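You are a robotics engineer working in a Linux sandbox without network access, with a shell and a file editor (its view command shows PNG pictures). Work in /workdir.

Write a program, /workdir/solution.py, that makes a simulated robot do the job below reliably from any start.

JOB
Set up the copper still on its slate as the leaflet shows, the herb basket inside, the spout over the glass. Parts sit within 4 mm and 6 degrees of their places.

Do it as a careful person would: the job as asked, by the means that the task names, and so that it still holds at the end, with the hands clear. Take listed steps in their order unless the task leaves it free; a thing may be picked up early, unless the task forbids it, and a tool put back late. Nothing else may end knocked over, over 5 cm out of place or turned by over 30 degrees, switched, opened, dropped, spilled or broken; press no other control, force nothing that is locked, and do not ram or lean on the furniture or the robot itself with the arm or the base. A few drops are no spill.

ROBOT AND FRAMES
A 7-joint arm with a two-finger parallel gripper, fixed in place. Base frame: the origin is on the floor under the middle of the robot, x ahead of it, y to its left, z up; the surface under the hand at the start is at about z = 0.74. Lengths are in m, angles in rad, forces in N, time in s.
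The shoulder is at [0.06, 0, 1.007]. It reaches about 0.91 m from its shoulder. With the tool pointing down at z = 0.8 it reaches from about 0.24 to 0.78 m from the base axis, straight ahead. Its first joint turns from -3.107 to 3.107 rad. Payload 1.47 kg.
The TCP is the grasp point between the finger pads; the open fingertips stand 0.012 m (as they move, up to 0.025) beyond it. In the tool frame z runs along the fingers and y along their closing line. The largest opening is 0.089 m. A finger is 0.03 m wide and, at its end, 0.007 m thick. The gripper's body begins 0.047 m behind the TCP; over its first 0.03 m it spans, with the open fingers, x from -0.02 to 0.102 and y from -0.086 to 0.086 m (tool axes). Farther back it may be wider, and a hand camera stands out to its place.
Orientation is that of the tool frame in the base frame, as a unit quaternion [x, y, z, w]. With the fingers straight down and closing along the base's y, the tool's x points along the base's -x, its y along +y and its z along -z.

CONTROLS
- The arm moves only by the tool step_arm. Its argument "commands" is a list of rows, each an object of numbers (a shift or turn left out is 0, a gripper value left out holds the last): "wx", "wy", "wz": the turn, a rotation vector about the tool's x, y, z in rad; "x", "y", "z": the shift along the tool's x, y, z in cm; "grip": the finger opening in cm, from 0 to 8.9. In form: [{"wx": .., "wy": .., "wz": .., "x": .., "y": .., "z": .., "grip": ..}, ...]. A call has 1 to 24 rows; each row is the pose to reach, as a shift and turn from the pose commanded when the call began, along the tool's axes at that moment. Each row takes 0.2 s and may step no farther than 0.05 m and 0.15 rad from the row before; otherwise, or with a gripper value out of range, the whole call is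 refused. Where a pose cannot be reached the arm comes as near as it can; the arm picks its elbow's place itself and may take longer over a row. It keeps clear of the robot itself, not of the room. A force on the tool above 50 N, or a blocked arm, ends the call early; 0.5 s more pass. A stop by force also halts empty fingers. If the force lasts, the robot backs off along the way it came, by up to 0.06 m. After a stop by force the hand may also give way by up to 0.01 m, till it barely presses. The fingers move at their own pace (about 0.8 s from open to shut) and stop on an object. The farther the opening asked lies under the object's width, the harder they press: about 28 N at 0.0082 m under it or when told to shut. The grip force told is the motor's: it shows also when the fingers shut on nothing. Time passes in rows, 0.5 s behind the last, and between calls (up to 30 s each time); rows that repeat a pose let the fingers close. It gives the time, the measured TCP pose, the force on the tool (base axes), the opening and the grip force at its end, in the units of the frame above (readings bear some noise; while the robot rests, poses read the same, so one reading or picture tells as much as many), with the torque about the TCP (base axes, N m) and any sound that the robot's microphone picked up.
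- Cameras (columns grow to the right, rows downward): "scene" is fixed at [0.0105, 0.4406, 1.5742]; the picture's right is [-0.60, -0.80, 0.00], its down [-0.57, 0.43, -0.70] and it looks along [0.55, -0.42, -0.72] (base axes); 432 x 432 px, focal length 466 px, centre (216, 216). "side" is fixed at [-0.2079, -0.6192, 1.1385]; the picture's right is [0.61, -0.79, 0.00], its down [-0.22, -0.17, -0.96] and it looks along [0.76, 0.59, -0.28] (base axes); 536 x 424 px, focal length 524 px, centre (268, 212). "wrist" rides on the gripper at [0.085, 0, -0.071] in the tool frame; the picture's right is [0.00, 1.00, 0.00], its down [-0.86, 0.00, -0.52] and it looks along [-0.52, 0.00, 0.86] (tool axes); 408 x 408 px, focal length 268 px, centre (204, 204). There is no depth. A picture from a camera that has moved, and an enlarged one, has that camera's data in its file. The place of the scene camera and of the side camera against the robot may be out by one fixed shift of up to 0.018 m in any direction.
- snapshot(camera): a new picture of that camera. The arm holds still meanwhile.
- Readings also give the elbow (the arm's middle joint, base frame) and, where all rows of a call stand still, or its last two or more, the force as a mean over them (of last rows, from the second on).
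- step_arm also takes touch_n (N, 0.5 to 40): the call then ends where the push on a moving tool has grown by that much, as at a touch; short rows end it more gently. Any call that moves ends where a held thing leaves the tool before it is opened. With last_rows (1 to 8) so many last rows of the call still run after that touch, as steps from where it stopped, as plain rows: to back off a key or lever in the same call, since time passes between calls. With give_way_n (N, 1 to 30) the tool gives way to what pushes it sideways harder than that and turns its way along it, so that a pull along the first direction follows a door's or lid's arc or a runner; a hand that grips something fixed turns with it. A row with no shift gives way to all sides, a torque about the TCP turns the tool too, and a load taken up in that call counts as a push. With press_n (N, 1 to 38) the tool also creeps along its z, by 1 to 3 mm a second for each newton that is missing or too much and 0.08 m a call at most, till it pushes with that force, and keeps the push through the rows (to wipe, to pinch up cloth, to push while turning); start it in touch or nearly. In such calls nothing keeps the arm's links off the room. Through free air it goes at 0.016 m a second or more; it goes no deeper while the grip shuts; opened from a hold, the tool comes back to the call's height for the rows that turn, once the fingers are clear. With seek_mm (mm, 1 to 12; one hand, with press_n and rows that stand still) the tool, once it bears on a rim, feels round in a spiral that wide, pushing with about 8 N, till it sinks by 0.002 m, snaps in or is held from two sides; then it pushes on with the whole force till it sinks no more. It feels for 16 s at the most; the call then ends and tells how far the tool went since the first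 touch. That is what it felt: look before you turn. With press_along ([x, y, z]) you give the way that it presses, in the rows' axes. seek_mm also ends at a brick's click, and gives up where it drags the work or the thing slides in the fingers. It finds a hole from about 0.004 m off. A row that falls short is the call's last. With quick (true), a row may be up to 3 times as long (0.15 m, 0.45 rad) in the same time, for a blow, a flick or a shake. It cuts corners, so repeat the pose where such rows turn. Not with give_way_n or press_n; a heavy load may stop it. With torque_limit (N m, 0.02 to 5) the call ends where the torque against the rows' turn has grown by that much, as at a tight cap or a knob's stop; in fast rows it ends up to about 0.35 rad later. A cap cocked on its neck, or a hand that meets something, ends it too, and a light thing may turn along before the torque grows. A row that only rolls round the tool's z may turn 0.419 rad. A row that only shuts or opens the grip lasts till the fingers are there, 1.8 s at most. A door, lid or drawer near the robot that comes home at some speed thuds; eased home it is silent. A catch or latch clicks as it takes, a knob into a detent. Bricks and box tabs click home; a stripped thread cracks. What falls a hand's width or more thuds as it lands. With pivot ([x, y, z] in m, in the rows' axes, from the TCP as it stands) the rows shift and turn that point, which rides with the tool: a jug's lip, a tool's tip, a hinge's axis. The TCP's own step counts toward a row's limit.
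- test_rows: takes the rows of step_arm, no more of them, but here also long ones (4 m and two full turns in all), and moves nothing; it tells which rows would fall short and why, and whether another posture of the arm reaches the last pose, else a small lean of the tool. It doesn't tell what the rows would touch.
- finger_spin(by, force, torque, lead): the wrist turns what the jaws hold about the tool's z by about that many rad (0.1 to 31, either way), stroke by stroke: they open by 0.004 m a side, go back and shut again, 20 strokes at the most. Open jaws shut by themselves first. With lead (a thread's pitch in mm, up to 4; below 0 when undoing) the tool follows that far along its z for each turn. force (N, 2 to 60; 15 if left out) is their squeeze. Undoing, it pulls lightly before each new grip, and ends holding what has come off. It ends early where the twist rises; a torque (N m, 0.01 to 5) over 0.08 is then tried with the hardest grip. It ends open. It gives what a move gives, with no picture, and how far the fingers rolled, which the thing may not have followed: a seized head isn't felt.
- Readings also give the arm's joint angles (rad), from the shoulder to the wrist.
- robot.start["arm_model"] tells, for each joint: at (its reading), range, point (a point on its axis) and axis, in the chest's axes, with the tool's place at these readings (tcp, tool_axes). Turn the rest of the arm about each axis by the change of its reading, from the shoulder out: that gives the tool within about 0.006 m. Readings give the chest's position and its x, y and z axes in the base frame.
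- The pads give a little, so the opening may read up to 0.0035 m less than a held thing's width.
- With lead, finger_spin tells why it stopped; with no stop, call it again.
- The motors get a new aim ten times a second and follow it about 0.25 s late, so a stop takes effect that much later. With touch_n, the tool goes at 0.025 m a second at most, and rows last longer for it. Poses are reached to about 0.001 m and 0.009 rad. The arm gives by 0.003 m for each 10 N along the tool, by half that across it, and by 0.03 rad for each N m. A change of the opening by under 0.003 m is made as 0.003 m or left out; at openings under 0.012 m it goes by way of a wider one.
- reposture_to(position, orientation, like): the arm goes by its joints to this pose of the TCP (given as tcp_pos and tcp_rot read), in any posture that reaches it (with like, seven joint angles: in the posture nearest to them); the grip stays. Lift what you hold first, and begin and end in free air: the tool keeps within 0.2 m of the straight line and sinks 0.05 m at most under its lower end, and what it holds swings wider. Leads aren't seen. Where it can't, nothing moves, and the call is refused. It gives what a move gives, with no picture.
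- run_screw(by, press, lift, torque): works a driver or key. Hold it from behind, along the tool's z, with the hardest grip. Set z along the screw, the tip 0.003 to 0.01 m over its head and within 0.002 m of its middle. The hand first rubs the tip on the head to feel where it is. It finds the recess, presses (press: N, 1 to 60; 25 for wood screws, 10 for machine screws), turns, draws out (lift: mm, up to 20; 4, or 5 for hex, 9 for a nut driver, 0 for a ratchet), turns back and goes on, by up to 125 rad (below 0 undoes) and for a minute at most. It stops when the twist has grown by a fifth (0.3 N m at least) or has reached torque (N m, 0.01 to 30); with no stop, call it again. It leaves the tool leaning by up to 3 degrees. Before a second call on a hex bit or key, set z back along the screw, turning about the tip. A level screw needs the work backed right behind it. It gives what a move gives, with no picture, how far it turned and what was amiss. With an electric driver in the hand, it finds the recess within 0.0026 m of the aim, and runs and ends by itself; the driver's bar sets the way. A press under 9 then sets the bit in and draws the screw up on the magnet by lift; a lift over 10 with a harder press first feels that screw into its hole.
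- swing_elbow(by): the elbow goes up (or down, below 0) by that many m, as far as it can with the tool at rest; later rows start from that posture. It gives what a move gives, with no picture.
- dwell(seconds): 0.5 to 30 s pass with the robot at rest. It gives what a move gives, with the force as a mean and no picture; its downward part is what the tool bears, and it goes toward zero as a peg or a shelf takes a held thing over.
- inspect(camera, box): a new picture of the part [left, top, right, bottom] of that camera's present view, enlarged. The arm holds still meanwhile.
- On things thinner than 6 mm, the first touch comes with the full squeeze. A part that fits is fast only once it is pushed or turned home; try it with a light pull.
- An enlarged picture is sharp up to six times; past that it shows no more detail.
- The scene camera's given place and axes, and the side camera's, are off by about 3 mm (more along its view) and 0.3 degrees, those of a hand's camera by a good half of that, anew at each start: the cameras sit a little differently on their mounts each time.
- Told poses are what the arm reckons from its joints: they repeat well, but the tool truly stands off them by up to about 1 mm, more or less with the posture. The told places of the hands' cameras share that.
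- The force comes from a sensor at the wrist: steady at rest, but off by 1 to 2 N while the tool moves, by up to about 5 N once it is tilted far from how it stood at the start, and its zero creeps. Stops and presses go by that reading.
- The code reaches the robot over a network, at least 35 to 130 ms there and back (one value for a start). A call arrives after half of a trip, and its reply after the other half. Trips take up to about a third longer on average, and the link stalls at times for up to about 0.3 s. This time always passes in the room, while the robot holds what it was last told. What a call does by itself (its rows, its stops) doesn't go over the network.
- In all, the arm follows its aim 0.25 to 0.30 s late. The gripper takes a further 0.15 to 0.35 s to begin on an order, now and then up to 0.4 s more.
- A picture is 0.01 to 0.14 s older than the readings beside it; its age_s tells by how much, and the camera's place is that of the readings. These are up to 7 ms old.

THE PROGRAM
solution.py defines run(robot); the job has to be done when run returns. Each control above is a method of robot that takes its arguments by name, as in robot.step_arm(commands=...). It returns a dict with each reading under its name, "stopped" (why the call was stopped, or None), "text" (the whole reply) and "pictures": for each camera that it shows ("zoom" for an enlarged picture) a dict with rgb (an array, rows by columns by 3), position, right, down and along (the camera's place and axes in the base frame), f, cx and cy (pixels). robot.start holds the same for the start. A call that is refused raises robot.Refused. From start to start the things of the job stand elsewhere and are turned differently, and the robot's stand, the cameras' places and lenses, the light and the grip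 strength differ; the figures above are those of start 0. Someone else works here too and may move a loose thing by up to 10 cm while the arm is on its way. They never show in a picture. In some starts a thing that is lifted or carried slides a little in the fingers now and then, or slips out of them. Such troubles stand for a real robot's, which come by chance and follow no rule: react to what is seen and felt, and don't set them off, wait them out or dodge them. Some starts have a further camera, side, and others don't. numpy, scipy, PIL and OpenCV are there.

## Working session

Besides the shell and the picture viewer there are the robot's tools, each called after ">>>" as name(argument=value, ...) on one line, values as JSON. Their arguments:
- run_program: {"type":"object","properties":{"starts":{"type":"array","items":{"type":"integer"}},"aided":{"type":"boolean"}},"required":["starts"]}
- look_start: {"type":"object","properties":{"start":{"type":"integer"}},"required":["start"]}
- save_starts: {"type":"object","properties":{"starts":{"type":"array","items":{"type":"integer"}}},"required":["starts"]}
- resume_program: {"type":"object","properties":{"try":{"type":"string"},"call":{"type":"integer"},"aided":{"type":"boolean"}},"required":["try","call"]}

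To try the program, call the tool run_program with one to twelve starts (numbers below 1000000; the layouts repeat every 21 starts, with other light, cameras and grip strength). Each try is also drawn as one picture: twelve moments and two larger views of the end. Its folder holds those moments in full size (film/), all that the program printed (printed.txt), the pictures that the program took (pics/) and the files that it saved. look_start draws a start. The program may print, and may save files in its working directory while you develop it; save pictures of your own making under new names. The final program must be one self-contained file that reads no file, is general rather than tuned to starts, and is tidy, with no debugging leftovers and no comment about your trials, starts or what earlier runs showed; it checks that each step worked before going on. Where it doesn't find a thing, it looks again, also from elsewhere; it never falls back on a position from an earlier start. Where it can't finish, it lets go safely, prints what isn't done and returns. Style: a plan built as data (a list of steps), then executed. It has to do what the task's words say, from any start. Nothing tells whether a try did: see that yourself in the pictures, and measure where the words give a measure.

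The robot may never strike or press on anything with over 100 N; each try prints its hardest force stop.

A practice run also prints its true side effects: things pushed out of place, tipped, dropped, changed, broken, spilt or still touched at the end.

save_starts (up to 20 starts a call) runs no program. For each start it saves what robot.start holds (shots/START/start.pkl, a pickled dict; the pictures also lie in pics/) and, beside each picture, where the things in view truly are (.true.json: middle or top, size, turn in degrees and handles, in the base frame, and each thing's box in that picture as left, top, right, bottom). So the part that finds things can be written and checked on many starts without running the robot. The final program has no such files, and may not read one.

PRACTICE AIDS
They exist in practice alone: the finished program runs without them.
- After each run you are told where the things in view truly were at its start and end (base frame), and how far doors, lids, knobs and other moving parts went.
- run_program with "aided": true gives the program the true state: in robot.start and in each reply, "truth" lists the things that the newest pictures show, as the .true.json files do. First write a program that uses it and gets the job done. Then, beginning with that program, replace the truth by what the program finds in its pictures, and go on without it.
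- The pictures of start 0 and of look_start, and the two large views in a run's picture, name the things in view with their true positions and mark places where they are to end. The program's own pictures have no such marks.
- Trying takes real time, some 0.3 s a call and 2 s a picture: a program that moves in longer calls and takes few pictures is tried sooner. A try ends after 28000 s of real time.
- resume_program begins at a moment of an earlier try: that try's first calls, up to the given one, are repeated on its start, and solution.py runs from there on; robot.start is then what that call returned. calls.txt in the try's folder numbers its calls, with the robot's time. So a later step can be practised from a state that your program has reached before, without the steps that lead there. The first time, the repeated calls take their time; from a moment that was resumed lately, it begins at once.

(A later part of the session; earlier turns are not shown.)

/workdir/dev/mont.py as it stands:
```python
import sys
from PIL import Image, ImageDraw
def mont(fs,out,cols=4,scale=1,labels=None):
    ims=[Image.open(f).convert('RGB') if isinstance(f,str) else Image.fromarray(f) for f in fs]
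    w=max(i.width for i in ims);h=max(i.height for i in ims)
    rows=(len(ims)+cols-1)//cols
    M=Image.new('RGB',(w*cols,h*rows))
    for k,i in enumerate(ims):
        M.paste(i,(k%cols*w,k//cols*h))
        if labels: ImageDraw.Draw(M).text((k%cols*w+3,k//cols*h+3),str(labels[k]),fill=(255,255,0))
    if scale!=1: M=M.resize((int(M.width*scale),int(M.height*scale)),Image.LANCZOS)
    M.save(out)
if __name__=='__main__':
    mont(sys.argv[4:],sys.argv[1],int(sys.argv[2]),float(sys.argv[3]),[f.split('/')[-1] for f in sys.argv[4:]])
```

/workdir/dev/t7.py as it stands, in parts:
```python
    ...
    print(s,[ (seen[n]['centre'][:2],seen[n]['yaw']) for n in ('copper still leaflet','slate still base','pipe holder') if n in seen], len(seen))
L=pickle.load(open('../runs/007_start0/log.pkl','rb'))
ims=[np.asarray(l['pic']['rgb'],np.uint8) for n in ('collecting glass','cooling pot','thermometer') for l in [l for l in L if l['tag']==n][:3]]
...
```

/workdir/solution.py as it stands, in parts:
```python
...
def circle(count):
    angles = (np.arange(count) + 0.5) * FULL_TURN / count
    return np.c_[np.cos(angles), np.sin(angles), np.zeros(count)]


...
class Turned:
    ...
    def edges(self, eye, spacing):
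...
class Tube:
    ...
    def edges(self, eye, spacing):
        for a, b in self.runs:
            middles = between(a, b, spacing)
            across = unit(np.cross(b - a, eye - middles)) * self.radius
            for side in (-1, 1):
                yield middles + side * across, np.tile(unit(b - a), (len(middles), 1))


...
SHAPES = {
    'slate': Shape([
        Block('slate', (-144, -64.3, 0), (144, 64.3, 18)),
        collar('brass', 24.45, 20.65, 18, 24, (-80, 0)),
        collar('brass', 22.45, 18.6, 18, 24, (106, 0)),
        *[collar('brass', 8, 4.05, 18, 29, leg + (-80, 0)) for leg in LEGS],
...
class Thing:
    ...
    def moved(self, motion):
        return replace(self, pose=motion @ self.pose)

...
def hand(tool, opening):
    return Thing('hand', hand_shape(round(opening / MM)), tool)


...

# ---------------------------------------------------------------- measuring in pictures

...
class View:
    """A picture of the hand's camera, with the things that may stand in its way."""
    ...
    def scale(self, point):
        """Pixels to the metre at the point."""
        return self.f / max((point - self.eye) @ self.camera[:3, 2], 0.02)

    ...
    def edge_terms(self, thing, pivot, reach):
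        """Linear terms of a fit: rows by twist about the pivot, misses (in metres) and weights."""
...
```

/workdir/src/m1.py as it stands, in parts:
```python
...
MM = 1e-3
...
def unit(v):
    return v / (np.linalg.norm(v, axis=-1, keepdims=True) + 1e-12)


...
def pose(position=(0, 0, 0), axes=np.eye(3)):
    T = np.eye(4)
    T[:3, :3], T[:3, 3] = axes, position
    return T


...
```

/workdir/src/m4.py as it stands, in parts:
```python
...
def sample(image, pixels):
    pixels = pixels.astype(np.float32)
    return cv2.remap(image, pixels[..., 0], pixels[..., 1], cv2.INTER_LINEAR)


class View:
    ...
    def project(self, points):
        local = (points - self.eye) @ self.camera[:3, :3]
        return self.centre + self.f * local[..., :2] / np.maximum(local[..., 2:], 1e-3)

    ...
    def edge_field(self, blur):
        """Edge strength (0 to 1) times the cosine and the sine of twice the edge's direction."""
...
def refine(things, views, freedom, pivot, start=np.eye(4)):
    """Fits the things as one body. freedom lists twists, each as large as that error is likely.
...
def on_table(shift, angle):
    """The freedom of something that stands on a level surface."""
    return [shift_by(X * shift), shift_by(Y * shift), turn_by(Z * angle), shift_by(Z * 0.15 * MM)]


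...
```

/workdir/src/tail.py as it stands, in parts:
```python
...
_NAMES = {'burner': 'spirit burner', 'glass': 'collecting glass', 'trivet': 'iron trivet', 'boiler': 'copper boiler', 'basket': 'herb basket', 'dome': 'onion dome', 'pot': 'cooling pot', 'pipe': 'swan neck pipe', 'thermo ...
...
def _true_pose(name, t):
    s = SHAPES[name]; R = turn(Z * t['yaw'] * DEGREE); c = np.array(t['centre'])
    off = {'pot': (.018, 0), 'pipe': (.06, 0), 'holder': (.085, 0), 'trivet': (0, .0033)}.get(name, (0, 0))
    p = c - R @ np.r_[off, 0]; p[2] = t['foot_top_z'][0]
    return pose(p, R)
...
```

>>> run_program(starts=[0], aided=true)

```text
start 0: the program ran to its end; ended at 506 s after 361 calls; force stops 0; side effects: none; picture: runs/008_start0/film.png
truly, at the start (base frame, m): spirit burner middle [0.679, -0.042, 0.759], turned 141.0 degrees; collecting glass middle [0.654, 0.032, 0.762], turned 6.0 degrees; iron trivet middle [0.549, 0.267, 0.768], turned -89.0 degrees; copper boiler middle [0.712, 0.326, 0.779], turned 48.0 degrees; herb basket middle [0.686, 0.181, 0.767], turned 105.0 degrees; onion dome middle [0.459, -0.399, 0.776], turned -54.0 degrees; cooling pot middle [0.357, 0.009, 0.787], turned 173.0 degrees; swan neck pipe middle [0.716, -0.198, 0.803], turned -87.0 degrees; thermometer middle [0.598, -0.389, 0.756], turned 26.0 degrees; slate still base middle [0.55, 0.0, 0.778], turned -90.0 degrees; pipe holder middle [0.717, -0.223, 0.774], turned -87.0 degrees
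truly, at the end (base frame, m): spirit burner middle [0.55, 0.08, 0.777], turned -180.0 degrees; collecting glass middle [0.55, -0.106, 0.78], turned -60.0 degrees; iron trivet middle [0.553, 0.081, 0.786], turned -90.0 degrees; copper boiler middle [0.55, 0.081, 0.841], turned 30.0 degrees; herb basket middle [0.55, 0.082, 0.873], turned 105.0 degrees; onion dome middle [0.55, 0.081, 0.904], turned 0.0 degrees; cooling pot middle [0.55, -0.058, 0.855], turned -91.0 degrees; swan neck pipe middle [0.551, 0.021, 0.936], turned -90.0 degrees; thermometer middle [0.462, 0.444, 0.756], turned 122.0 degrees; slate still base middle [0.55, 0.0, 0.778], turned -90.0 degrees
, 'boiler', 'burner', 'trivet', 'dome', 'glass'}
272 gripped   pot          55.40 station [  1.27   0.32   0.82 -38.47   0.22   0.07]
275 load      pot          0.46 d [-0.34 -0.42  2.52] r [ 0.18  0.89 -0.09] err [ 0.34  0.49 -2.62] yaw 0.1 tilt 0.9/0
278 load      pot          0.52 d [ 0.29 -0.1  -0.54] r [-0.09 -0.31 -0.09] err [ 0.24  0.14 -1.67] yaw 0.1 tilt 0.2/1
280 measure   slate+       0.71 d [ 0.22 -0.07 -0.38] r [ 0.    0.   -0.11] err [ 0.22 -0.07 -0.38] yaw -0.1 tilt 0.0/0
283 load      pot          0.59 d [ 0.    0.04 -0.16] r [-0.07 -0.28 -0.01] err [-0.22  0.32 -1.91] yaw 0.1 tilt 0.5/1
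289 lowered   pot          -4.54 [0.19 0.23 0.03]
293 measure   pot          0.45 d [ 1.89  2.54 -0.07] r [0.   0.   4.45] err [2.03 3.48 2.55] yaw 4.3 tilt 0.0/0
298 measure   pipe         0.80 d [-0.71 -1.65 -0.05] r [0.  0.  0.5] err [-0.71 -1.65 -0.05] yaw 0.5 tilt 0.0/0
304 gripped   pipe         10.10 station [-16.63   0.68   0.85 -69.89  -0.07   0.25]
307 load      pipe         0.74 d [-0.99  0.1   1.29] r [-0.12  0.21 -0.11] err [ 0.34 -0.08 -1.06] yaw -0.4 tilt 0.2/0
310 load      pipe         0.71 d [ 0.17  0.17 -0.16] r [-0.13 -0.11 -0.06] err [-0.15 -0.88 -1.41] yaw 0.5 tilt 0.0/0
312 measure   slate+       0.59 d [ 0.52  0.68 -0.2 ] r [0.   0.   0.35] err [ 0.74  0.61 -0.58] yaw 0.2 tilt 0.0/0
315 load      pipe         0.73 d [0.01 0.25 0.07] r [-0.18  0.14 -0.04] err [-0.9  -0.39 -1.08] yaw 0.5 tilt 0.3/0
321 lowered   pipe         -2.57 [-0.86 -1.42  0.79]
325 measure   pipe         0.72 d [-1.26 -4.46 -0.11] r [ 0.    0.   -0.16] err [-0.77 -3.02  1.63] yaw 0.5 tilt 0.0/0
329 measure   thermometer  0.64 d [ 0.85  0.52 -0.1 ] r [0.   0.   0.24] err [ 0.85  0.52 -0.1 ] yaw 0.2 tilt 0.0/0
335 gripped   thermometer  29.90 station [-35.8    0.66   0.79  46.93  -0.26  -0.32]
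338 load      thermometer  0.80 d [-0.64  0.41  1.31] r [-0.17 -0.1   0.49] err [-0.09 -0.21 -1.71] yaw 0.8 tilt 0.2/1
342 load      thermometer  0.78 d [-0.    0.1   0.05] r [-0.17  0.05  0.29] err [-0.09 -0.74 -1.27] yaw 0.3 tilt 0.3/1
344 measure   slate+       0.57 d [-0.14 -1.47 -0.01] r [ 0.    0.   -0.06] err [ 0.6  -0.85 -0.59] yaw 0.2 tilt 0.0/0
347 load      thermometer  0.78 d [ 0.09  0.06 -0.05] r [-0.12  0.06  0.11] err [-0.28 -0.13 -1.3 ] yaw -0.4 tilt 0.2/1
353 lowered   thermometer  14.87 [-0.06  0.12  0.34]
357 measure   thermometer  0.10 d [-5.    4.99 -0.  ] r [ 0.    0.   -8.67] err [  83.17 -362.49  225.63] yaw 139.5 tilt 0.0/180
calls 362 cpu 57 sim 506
```

```bash
cd /workdir/runs/008_start0; cat printed.txt | cut -c1-170
```

```text
missing set()
 24 measure   slate        0.80 d [-1.18 -0.36 -0.46] r [0.   0.   0.14] err [-1.18 -0.36 -0.46] yaw 0.1 tilt 0.0/0
 27 measure   slate        0.83 d [ 0.81 -0.67 -0.78] r [0.   0.   0.02] err [-0.37 -1.02 -1.24] yaw 0.2 tilt 0.0/0
 30 measure   slate        0.84 d [ 1.14  0.82 -0.27] r [ 0.   0.  -0.1] err [ 0.77 -0.21 -1.51] yaw 0.1 tilt 0.0/0
 33 measure   slate        0.80 d [-0.31  1.11  0.45] r [0.   0.   0.01] err [ 0.46  0.91 -1.06] yaw 0.1 tilt 0.0/0
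 33 calibrate slate        0.83 [-0.05 -0.5   0.15] [-0.19 -0.15 -0.19]
 37 measure   burner       0.75 d [ 1.09  0.21 -0.12] r [0. 0. 0.] err [ 1.09  0.21 -0.12] yaw -0.0 tilt 0.0/0
 43 gripped   burner       39.60 station [-3.95  0.62  0.78 -4.77 -0.23 -0.02]
 46 load      burner       0.84 d [-0.7   0.83  1.42] r [ 0.06 -0.37  0.88] err [ 0.47 -0.41 -1.34] yaw 0.0 tilt 0.4/0
 49 load      burner       0.83 d [ 0.03  0.04 -0.01] r [-0.03 -0.02 -0.  ] err [-0.4   0.57 -1.64] yaw -0.0 tilt 0.0/0
 51 measure   slate        0.78 d [ 0.4   0.55 -0.4 ] r [0.   0.   0.01] err [ 0.29  0.65 -1.46] yaw 0.3 tilt 0.0/0
 54 load      burner       0.85 d [ 0.24  0.01 -0.2 ] r [-0.03  0.11  0.  ] err [ 0.33 -0.19 -1.04] yaw -0.0 tilt 0.1/0
 60 lowered   burner       0.12 [0.02 0.31 0.95]
 64 measure   burner       0.80 d [-0.31 -0.19  0.07] r [0. 0. 0.] err [-0.36  0.46 -1.39] yaw -0.0 tilt 0.0/0
 67 measure   glass        0.35 d [ 1.5  -0.14  0.01] r [ 0.  0. -0.] err [ 1.5  -0.14  0.01] yaw 0.0 tilt 0.0/0
missing {'burner'}
 72 measure   glass        0.35 d [ 1.45 -0.13  0.03] r [ 0.  0. -0.] err [ 1.45 -0.13  0.03] yaw -0.0 tilt 0.0/0
missing {'burner'}
 77 measure   glass        0.39 d [ 1.41 -0.03  0.03] r [0. 0. 0.] err [ 1.41 -0.03  0.03] yaw -0.0 tilt 0.0/0
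missing {'burner'}
 82 measure   glass        0.39 d [1.54 0.02 0.03] r [ 0.  0. -0.] err [1.54 0.02 0.03] yaw 0.0 tilt 0.0/0
missing {'burner'}
 87 measure   glass        0.39 d [ 1.42 -0.04  0.02] r [0. 0. 0.] err [ 1.42 -0.04  0.02] yaw 0.0 tilt 0.0/0
missing {'burner'}
 95 gripped   glass        39.60 station [ 3.18  0.59  0.79  2.66  0.34 -0.13]
 98 load      glass        0.40 d [ 0.2  -0.56  1.22] r [ 0.24  0.05 -0.06] err [ 0.04 -0.91 -1.62] yaw 0.0 tilt 0.2/0
101 load      glass        0.61 d [-0.23 -0.52  0.17] r [ 0.03 -1.58 -0.5 ] err [-0.32  0.35 -1.29] yaw 0.0 tilt 1.4/0
103 measure   slate+       0.79 d [ 0.04 -0.14 -0.76] r [0.   0.   0.19] err [ 0.04 -0.14 -0.76] yaw 0.2 tilt 0.0/0
106 load      glass        0.75 d [ 0.74 -0.23 -0.9 ] r [-0.06 -0.12 -0.16] err [ 0.08 -0.75  0.45] yaw 0.0 tilt 0.2/1
112 lowered   glass        0.72 [-0.32  0.05  0.52]
116 measure   glass        0.44 d [0.42 0.15 0.02] r [0. 0. 0.] err [ 0.82  0.01 -0.74] yaw -0.0 tilt 0.0/0
120 measure   trivet       0.64 d [ 0.85 -0.07 -0.62] r [0.   0.   0.16] err [ 0.85 -0.07 -0.62] yaw 0.2 tilt 0.0/0
126 gripped   trivet       85.00 station [ 28.67   0.55   0.79 -27.64   0.23  -0.12]
129 load      trivet       0.70 d [-0.23  0.65  0.96] r [-0.01 -0.09  0.04] err [ 0.43 -0.22 -1.69] yaw 0.1 tilt 0.1/0
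132 load      trivet       0.64 d [ 0.01 -0.   -0.05] r [ 0.04 -0.03  0.  ] err [ 0.17 -0.27 -1.03] yaw 0.2 tilt 0.1/0
134 measure   slate+       0.81 d [ 0.54  0.5  -0.53] r [0.   0.   0.11] err [ 0.58  0.37 -1.29] yaw 0.3 tilt 0.0/0
137 load      trivet       0.63 d [ 0.09  0.02 -0.05] r [-0.02  0.03  0.01] err [ 0.56  0.31 -1.89] yaw 0.1 tilt 0.1/0
143 lowered   trivet       -0.10 [-0.5  -0.14  2.11]
147 measure   trivet       0.66 d [-0.64 -0.3   0.03] r [0.   0.   0.06] err [-0.18  0.07 -1.26] yaw 0.4 tilt 0.0/0
151 measure   boiler       0.65 d [ 0.83  0.48 -0.28] r [ 0.  0. -0.] err [ 0.83  0.48 -0.28] yaw -0.0 tilt 0.0/0
157 gripped   boiler       49.70 station [ 26.54   0.73   0.83   6.49   0.06 -14.76]
160 load      boiler       0.71 d [-0.37  0.29  1.5 ] r [-0.07  0.11 -0.03] err [ 0.71  0.92 -1.63] yaw 0.0 tilt 0.1/0
163 load      boiler       0.73 d [0.49 0.04 0.07] r [-0.02  0.4   0.  ] err [ 1.25 -0.02 -1.17] yaw -0.0 tilt 0.5/0
165 measure   slate+       0.83 d [0.02 0.16 0.2 ] r [ 0.    0.   -0.25] err [ 0.6   0.52 -1.09] yaw 0.1 tilt 0.0/0
168 load      boiler       0.72 d [-0.01 -0.13 -0.03] r [ 0.08 -0.01  0.02] err [ 0.9   0.   -0.85] yaw 0.0 tilt 0.0/0
174 lowered   boiler       -3.59 [-0.05 -0.5   1.74]
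178 measure   boiler       0.48 d [ 0.35  0.83 -0.27] r [ 0.  0. -0.] err [1.24 0.06 1.68] yaw -0.0 tilt 0.0/0
182 measure   basket       0.63 d [ 0.91  0.34 -0.18] r [ 0.  0. -0.] err [ 0.91  0.34 -0.18] yaw -0.0 tilt 0.0/0
188 gripped   basket       11.90 station [16.09  0.65  0.81 -1.14 -0.11  0.01]
191 load      basket       0.74 d [-1.02  0.26  1.23] r [ 0.16 -0.85  0.01] err [-0.71  0.22 -1.31] yaw 0.0 tilt 0.9/0
194 load      basket       0.81 d [ 0.27 -0.04  0.12] r [ 0.12  0.45 -0.04] err [ 0.68  0.76 -1.64] yaw -0.0 tilt 0.4/1
196 measure   slate+       0.72 d [-0.67  0.32 -0.06] r [ 0.    0.   -0.08] err [-0.07  0.84 -1.15] yaw -0.0 tilt 0.0/0
199 load      basket       0.81 d [ 0.04  0.   -0.04] r [0.01 0.02 0.  ] err [ 0.53 -0.01 -1.8 ] yaw 0.0 tilt 0.1/0
206 lowered   basket       -3.01 [-0.1   0.19  0.6 ]
210 measure   basket       0.53 d [ 1.58  0.62 -0.11] r [ 0.  0. -0.] err [ 1.26 -0.    1.5 ] yaw 0.0 tilt 0.0/0
214 measure   dome         0.50 d [ 0.49  0.2  -0.17] r [ 0.  0. -0.] err [ 0.49  0.2  -0.17] yaw -0.0 tilt 0.0/0
217 gripped   dome         18.70 station [-44.98   0.56   0.82   5.97  -0.04   0.11]
220 load      dome         0.78 d [-0.64  0.31  1.49] r [-0.16 -0.17 -0.07] err [ 0.39  0.06 -1.16] yaw 0.0 tilt 0.2/0
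224 load      dome         0.80 d [0.03 0.02 0.01] r [-0.01  0.03  0.  ] err [ 0.5  -0.01 -1.47] yaw -0.0 tilt 0.2/0
226 measure   slate+       0.74 d [ 0.39 -0.4   0.19] r [0.   0.   0.17] err [ 0.32  0.44 -0.96] yaw 0.1 tilt 0.0/0
229 load      dome         0.79 d [ 0.09 -0.    0.02] r [ 0.    0.13 -0.  ] err [ 0.39  0.31 -1.99] yaw 0.0 tilt 0.2/0
236 lowered   dome         -3.39 [-0.4  -0.13  1.4 ]
240 measure   dome         0.47 d [ 1.28  0.13 -0.08] r [0. 0. 0.] err [2.1  1.11 1.72] yaw -0.0 tilt 0.0/0
244 measure   pot          0.31 d [ 1.54 -0.39 -0.01] r [ 0.    0.   -4.01] err [ 1.54 -0.39 -0.01] yaw -4.0 tilt 0.0/0
missing {'basket', 'boiler', 'burner', 'trivet', 'dome', 'glass'}
249 measure   pot          0.32 d [ 1.56 -0.39  0.01] r [ 0.    0.   -4.01] err [ 1.56 -0.39  0.01] yaw -4.0 tilt 0.0/0
missing {'basket', 'boiler', 'burner', 'trivet', 'dome', 'glass'}
254 measure   pot          0.31 d [ 1.43 -0.26  0.05] r [ 0.    0.   -5.34] err [ 1.43 -0.26  0.05] yaw -5.3 tilt 0.0/0
missing {'basket', 'boiler', 'burner', 'trivet', 'dome', 'glass'}
259 measure   pot          0.32 d [ 1.34 -0.17  0.03] r [0.   0.   2.67] err [ 1.34 -0.17  0.03] yaw 2.7 tilt 0.0/0
missing {'basket', 'boiler', 'burner', 'trivet', 'dome', 'glass'}
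264 measure   pot          0.35 d [ 1.26 -0.09  0.  ] r [ 0.    0.   -5.34] err [ 1.26 -0.09  0.  ] yaw -5.3 tilt 0.0/0
missing {'basket', 'boiler', 'burner', 'trivet', 'dome', 'glass'}
272 gripped   pot          55.40 station [  1.27   0.32   0.82 -38.47   0.22   0.07]
275 load      pot          0.46 d [-0.34 -0.42  2.52] r [ 0.18  0.89 -0.09] err [ 0.34  0.49 -2.62] yaw 0.1 tilt 0.9/0
278 load      pot          0.52 d [ 0.29 -0.1  -0.54] r [-0.09 -0.31 -0.09] err [ 0.24  0.14 -1.67] yaw 0.1 tilt 0.2/1
280 measure   slate+       0.71 d [ 0.22 -0.07 -0.38] r [ 0.    0.   -0.11] err [ 0.22 -0.07 -0.38] yaw -0.1 tilt 0.0/0
283 load      pot          0.59 d [ 0.    0.04 -0.16] r [-0.07 -0.28 -0.01] err [-0.22  0.32 -1.91] yaw 0.1 tilt 0.5/1
289 lowered   pot          -4.54 [0.19 0.23 0.03]
293 measure   pot          0.45 d [ 1.89  2.54 -0.07] r [0.   0.   4.45] err [2.03 3.48 2.55] yaw 4.3 tilt 0.0/0
298 measure   pipe         0.80 d [-0.71 -1.65 -0.05] r [0.  0.  0.5] err [-0.71 -1.65 -0.05] yaw 0.5 tilt 0.0/0
304 gripped   pipe         10.10 station [-16.63   0.68   0.85 -69.89  -0.07   0.25]
307 load      pipe         0.74 d [-0.99  0.1   1.29] r [-0.12  0.21 -0.11] err [ 0.34 -0.08 -1.06] yaw -0.4 tilt 0.2/0
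310 load      pipe         0.71 d [ 0.17  0.17 -0.16] r [-0.13 -0.11 -0.06] err [-0.15 -0.88 -1.41] yaw 0.5 tilt 0.0/0
312 measure   slate+       0.59 d [ 0.52  0.68 -0.2 ] r [0.   0.   0.35] err [ 0.74  0.61 -0.58] yaw 0.2 tilt 0.0/0
315 load      pipe         0.73 d [0.01 0.25 0.07] r [-0.18  0.14 -0.04] err [-0.9  -0.39 -1.08] yaw 0.5 tilt 0.3/0
321 lowered   pipe         -2.57 [-0.86 -1.42  0.79]
325 measure   pipe         0.72 d [-1.26 -4.46 -0.11] r [ 0.    0.   -0.16] err [-0.77 -3.02  1.63] yaw 0.5 tilt 0.0/0
329 measure   thermometer  0.64 d [ 0.85  0.52 -0.1 ] r [0.   0.   0.24] err [ 0.85  0.52 -0.1 ] yaw 0.2 tilt 0.0/0
335 gripped   thermometer  29.90 station [-35.8    0.66   0.79  46.93  -0.26  -0.32]
338 load      thermometer  0.80 d [-0.64  0.41  1.31] r [-0.17 -0.1   0.49] err [-0.09 -0.21 -1.71] yaw 0.8 tilt 0.2/1
342 load      thermometer  0.78 d [-0.    0.1   0.05] r [-0.17  0.05  0.29] err [-0.09 -0.74 -1.27] yaw 0.3 tilt 0.3/1
344 measure   slate+       0.57 d [-0.14 -1.47 -0.01] r [ 0.    0.   -0.06] err [ 0.6  -0.85 -0.59] yaw 0.2 tilt 0.0/0
347 load      thermometer  0.78 d [ 0.09  0.06 -0.05] r [-0.12  0.06  0.11] err [-0.28 -0.13 -1.3 ] yaw -0.4 tilt 0.2/1
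353 lowered   thermometer  14.87 [-0.06  0.12  0.34]
357 measure   thermometer  0.10 d [-5.    4.99 -0.  ] r [ 0.    0.   -8.67] err [  83.17 -362.49  225.63] yaw 139.5 tilt 0.0/180
calls 362 cpu 57 sim 506
```

View /workdir/runs/008_start0/film.png

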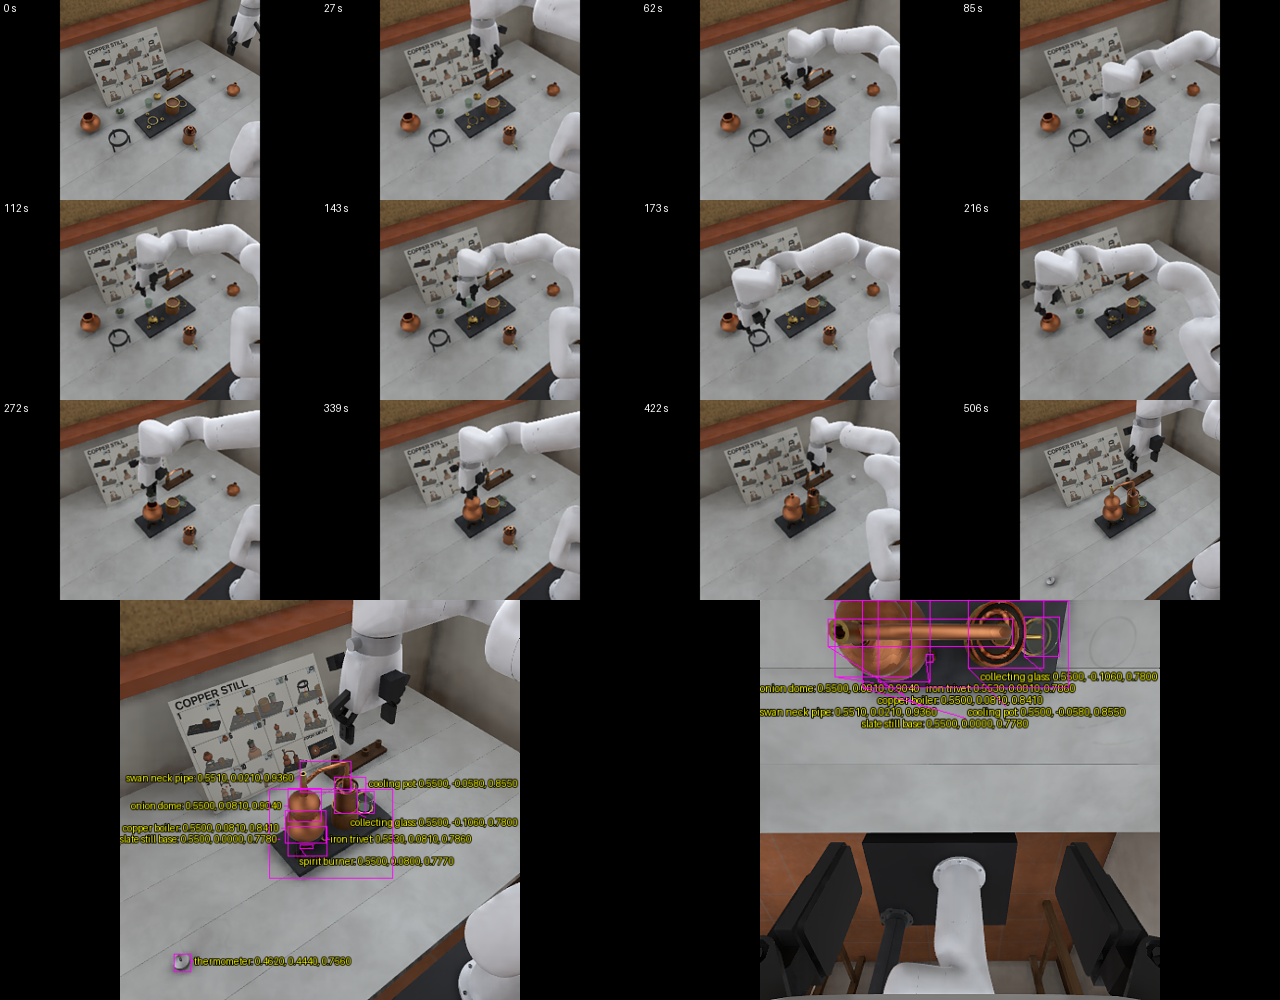

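```bash
cd /workdir/src; cat > dbg.py <<'EOF'
import sys,pickle,glob; sys.path[:0]=['/workdir','/workdir/dev']
import solution as S; from solution import *
from mont import mont
def load(run):
    f=glob.glob(f'/workdir/runs/{int(run):03d}_*/log.pkl')[0]; d=pickle.load(open(f,'rb'))
    return d
def picture(d,call):
    p=list(d['log'][call][2]['pictures'].values())[0] if call else d['log'][0][2]['pictures']['wrist']
    return {**p,'rgb':cv2.imdecode(p['rgb'],cv2.IMREAD_COLOR)}
def view_of(d,t):
    things={k:Thing(k,SHAPES[k],T.copy()) for k,T in t['poses'].items()}
    return View(picture(d,t['call']),t['camera'],[hand(t['tool'],t['opening']),*things.values()]),things
def overlay(view,things,up=1,gain=1.15):
    im=np.clip(view.rgb*gain,0,255).astype(np.uint8)
    if up!=1: im=cv2.resize(im,None,fx=up,fy=up,interpolation=cv2.INTER_CUBIC)
    for th in things:
        p,px,n=view.edges(th,np.clip(8/view.scale(th.middle),1e-3,6e-3))
        w=view.edge_terms(th,th.middle,.5e-3)[2]
        for u,k in zip(px,w): cv2.circle(im,tuple(np.round(((u+.5)*up-.5)*16).astype(int)),16,(0,255,255) if k>.4 else (255,0,255),-1,cv2.LINE_AA,4)
    return im
if __name__=='__main__':
    d=load(sys.argv[1]); ims=[];lab=[]
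    for c in map(int,sys.argv[2:]):
        ts=[t for t in d['trace'] if t['call']==c]
        if not ts: ims.append(picture(d,c)['rgb']); lab.append(str(c)); continue
        t=ts[0]; v,th=view_of(d,t)
        ims.append(overlay(v,[th[n].moved(t['motion']) for n in t['names']])); lab.append('%d %s %.2f'%(c,t['what'],t['share']))
    mont(ims,'/workdir/pics/m.png',min(3,len(ims)) if len(ims)<10 else 4,1,lab)
EOF
python dbg.py 8 67 98 106 244 275 283 214 307 347
```

```text
(no output)
```

View /workdir/pics/m.png

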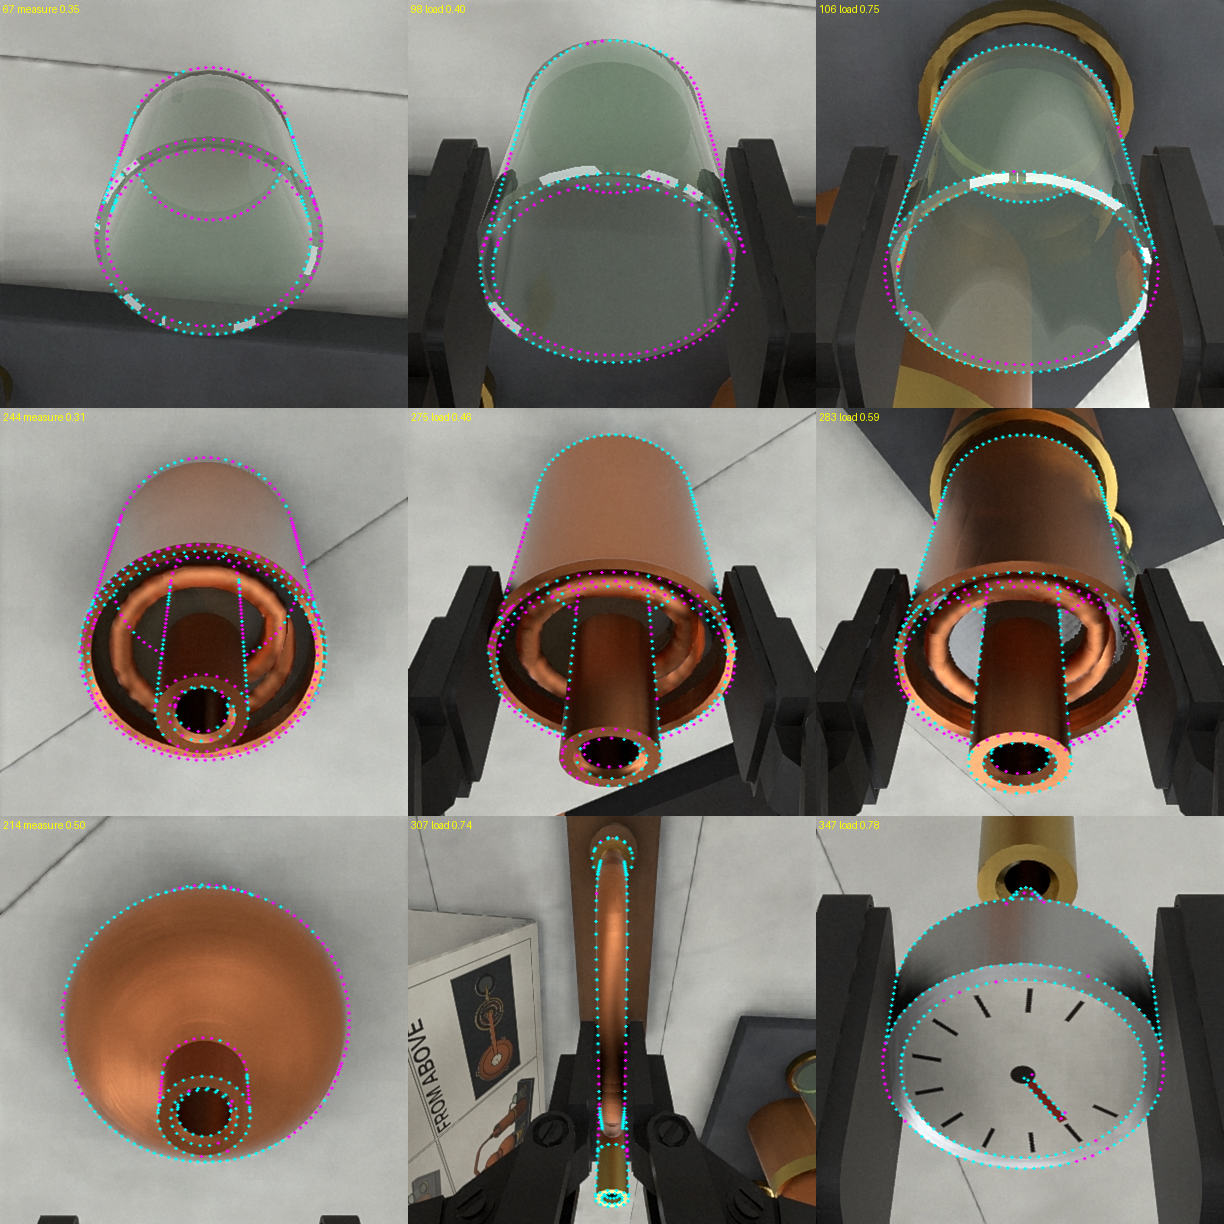

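```bash
cd /workdir/dev; cat > t9.py <<'EOF'
import sys; sys.path.insert(0,'/workdir/src')
from dbg import *
EOF
cd /workdir/src; cat > t_prof.py <<'EOF'
from dbg import *
Lp=sum([pickle.load(open(f'../runs/00{i}_start0/log.pkl','rb')) for i in (4,5,6)],[])
ims=[]
for n in ('cooling pot','collecting glass'):
    for l in Lp:
        if l['tag']==n+' profile': print(n,l['pic']['f']); ims.append(cv2.resize(np.asarray(l['pic']['rgb'],np.uint8)[100:424,100:436],None,fx=1.8,fy=1.8,interpolation=cv2.INTER_CUBIC))
mont(ims[-4:],'../pics/m.png',2)
EOF
python t_prof.py
```

```text
cooling pot 2020.4
cooling pot 1777.9
collecting glass 3220.9
```

View /workdir/pics/m.png

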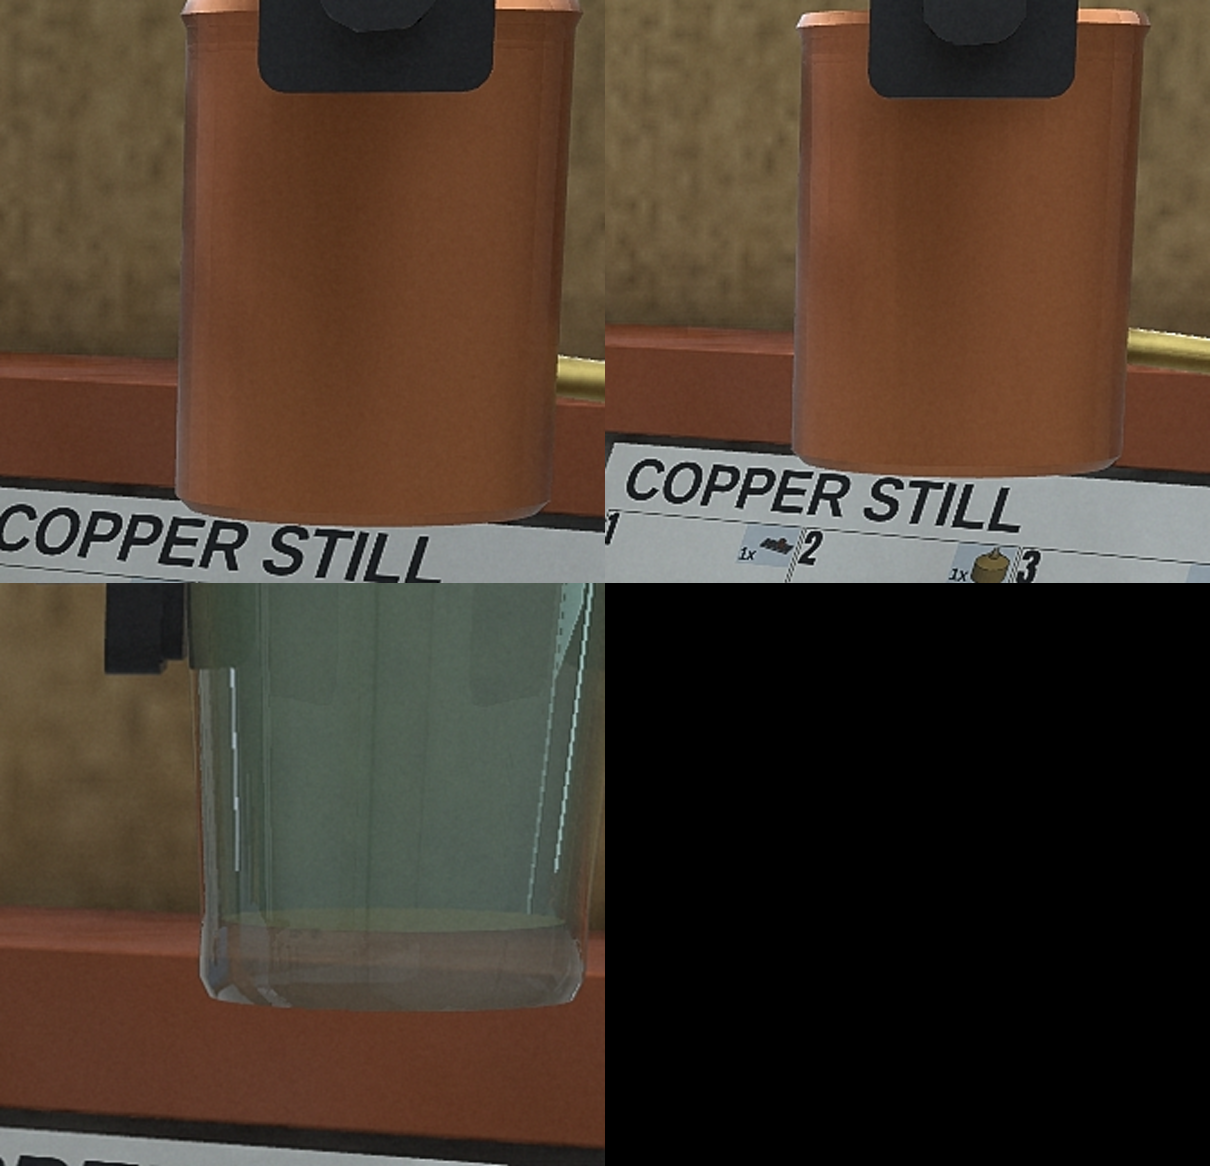

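```bash
cd /workdir/src; cat > t_hough.py <<'EOF'
from dbg import *
L=pickle.load(open('../runs/007_start0/log.pkl','rb'))
mount=pickle.load(open('../dev/mount0.pkl','rb'))
NOM=pose([.085,0,-.07],Rotation.from_matrix(np.array([[0,1,0],[-.8557,0,-.5175],[-.5175,0,.8557]]).T).as_matrix())
ims=[];lab=[]
for name,(r0,r1,z0,z1) in (('pot',(22,32,66,80)),('pot',(3,13,86,100)),('glass',(14,24,36,50)),('glass',(12,22,-4,10))):
    long=S._NAMES[name]; ls=[l for l in L if l['tag']==long]
    t=[t for t in ls[0]['truth'] if t['name']==long][0]
    th=Thing(name,SHAPES[name],S._true_pose(name,t))
    views=[View(l['pic'],pose(l['p'],l['R'])@NOM@mount,[]) for l in ls]
    m,sh=refine([th],views,on_table(3*MM,.05)[:3],th.middle); th=th.moved(m); print(name,th.pose[:3,3],sh)
    rs=np.arange(r0,r1,.05); zs=np.arange(z0,z1,.05); acc=np.zeros((len(zs),len(rs)))
    ring=circle(72)
    for v in views:
        F=v.edge_field(.5)
        for c in ring:
            P=th.pose[:3,3]+(rs[None,:,None]*c+zs[:,None,None]*Z)*MM
            px=v.project(P); al=unit(v.project(P+np.cross(Z,c)*1e-4)-px); n=al[...,::-1]*[1,-1]
            f=sample(F,px); acc+=f[...,0]*(n[...,0]**2-n[...,1]**2)+f[...,1]*2*n[...,0]*n[...,1]
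    acc/=72*len(views)
    from scipy.ndimage import maximum_filter
    pk=np.argwhere((acc==maximum_filter(acc,11))&(acc>.55*acc.max()))
    print(sorted([(round(acc[i,j],2),round(rs[j],2),round(zs[i],2)) for i,j in pk],reverse=True)[:8])
    ims.append(cv2.resize(cv2.applyColorMap((np.clip(acc/acc.max(),0,1)**2*255).astype(np.uint8),cv2.COLORMAP_VIRIDIS)[::-1,:,::-1].copy(),None,fx=1.5,fy=1.5)); lab.append(str((name,r0,r1,z0,z1)))
mont(ims,'../pics/m.png',4,1,lab)
EOF
python t_hough.py | sed 's/np.float64//g'
```

```text
pot [0.37 0.01 0.74] 0.6015700832520674
[((0.62), (29.1), (71.5)), ((0.62), (28.15), (73.05)), ((0.58), (26.5), (71.6)), ((0.54), (28.0), (69.35)), ((0.47), (22.7), (67.75)), ((0.45), (25.15), (74.1)), ((0.43), (25.45), (67.65)), ((0.42), (26.45), (66.2))]
pot [0.37 0.01 0.74] 0.6015700832520674
[((0.7), (5.35), (93.45)), ((0.69), (9.6), (94.7)), ((0.65), (7.05), (94.95)), ((0.5), (8.1), (96.45))]
glass [0.65 0.03 0.74] 0.414250526310022
[((0.46), (21.0), (43.55)), ((0.41), (20.0), (44.8)), ((0.36), (18.9), (43.5))]
glass [0.65 0.03 0.74] 0.414250526310022
[((0.37), (16.75), (0.3)), ((0.35), (17.55), (1.05)), ((0.33), (15.95), (6.75)), ((0.32), (18.25), (2.65))]
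```

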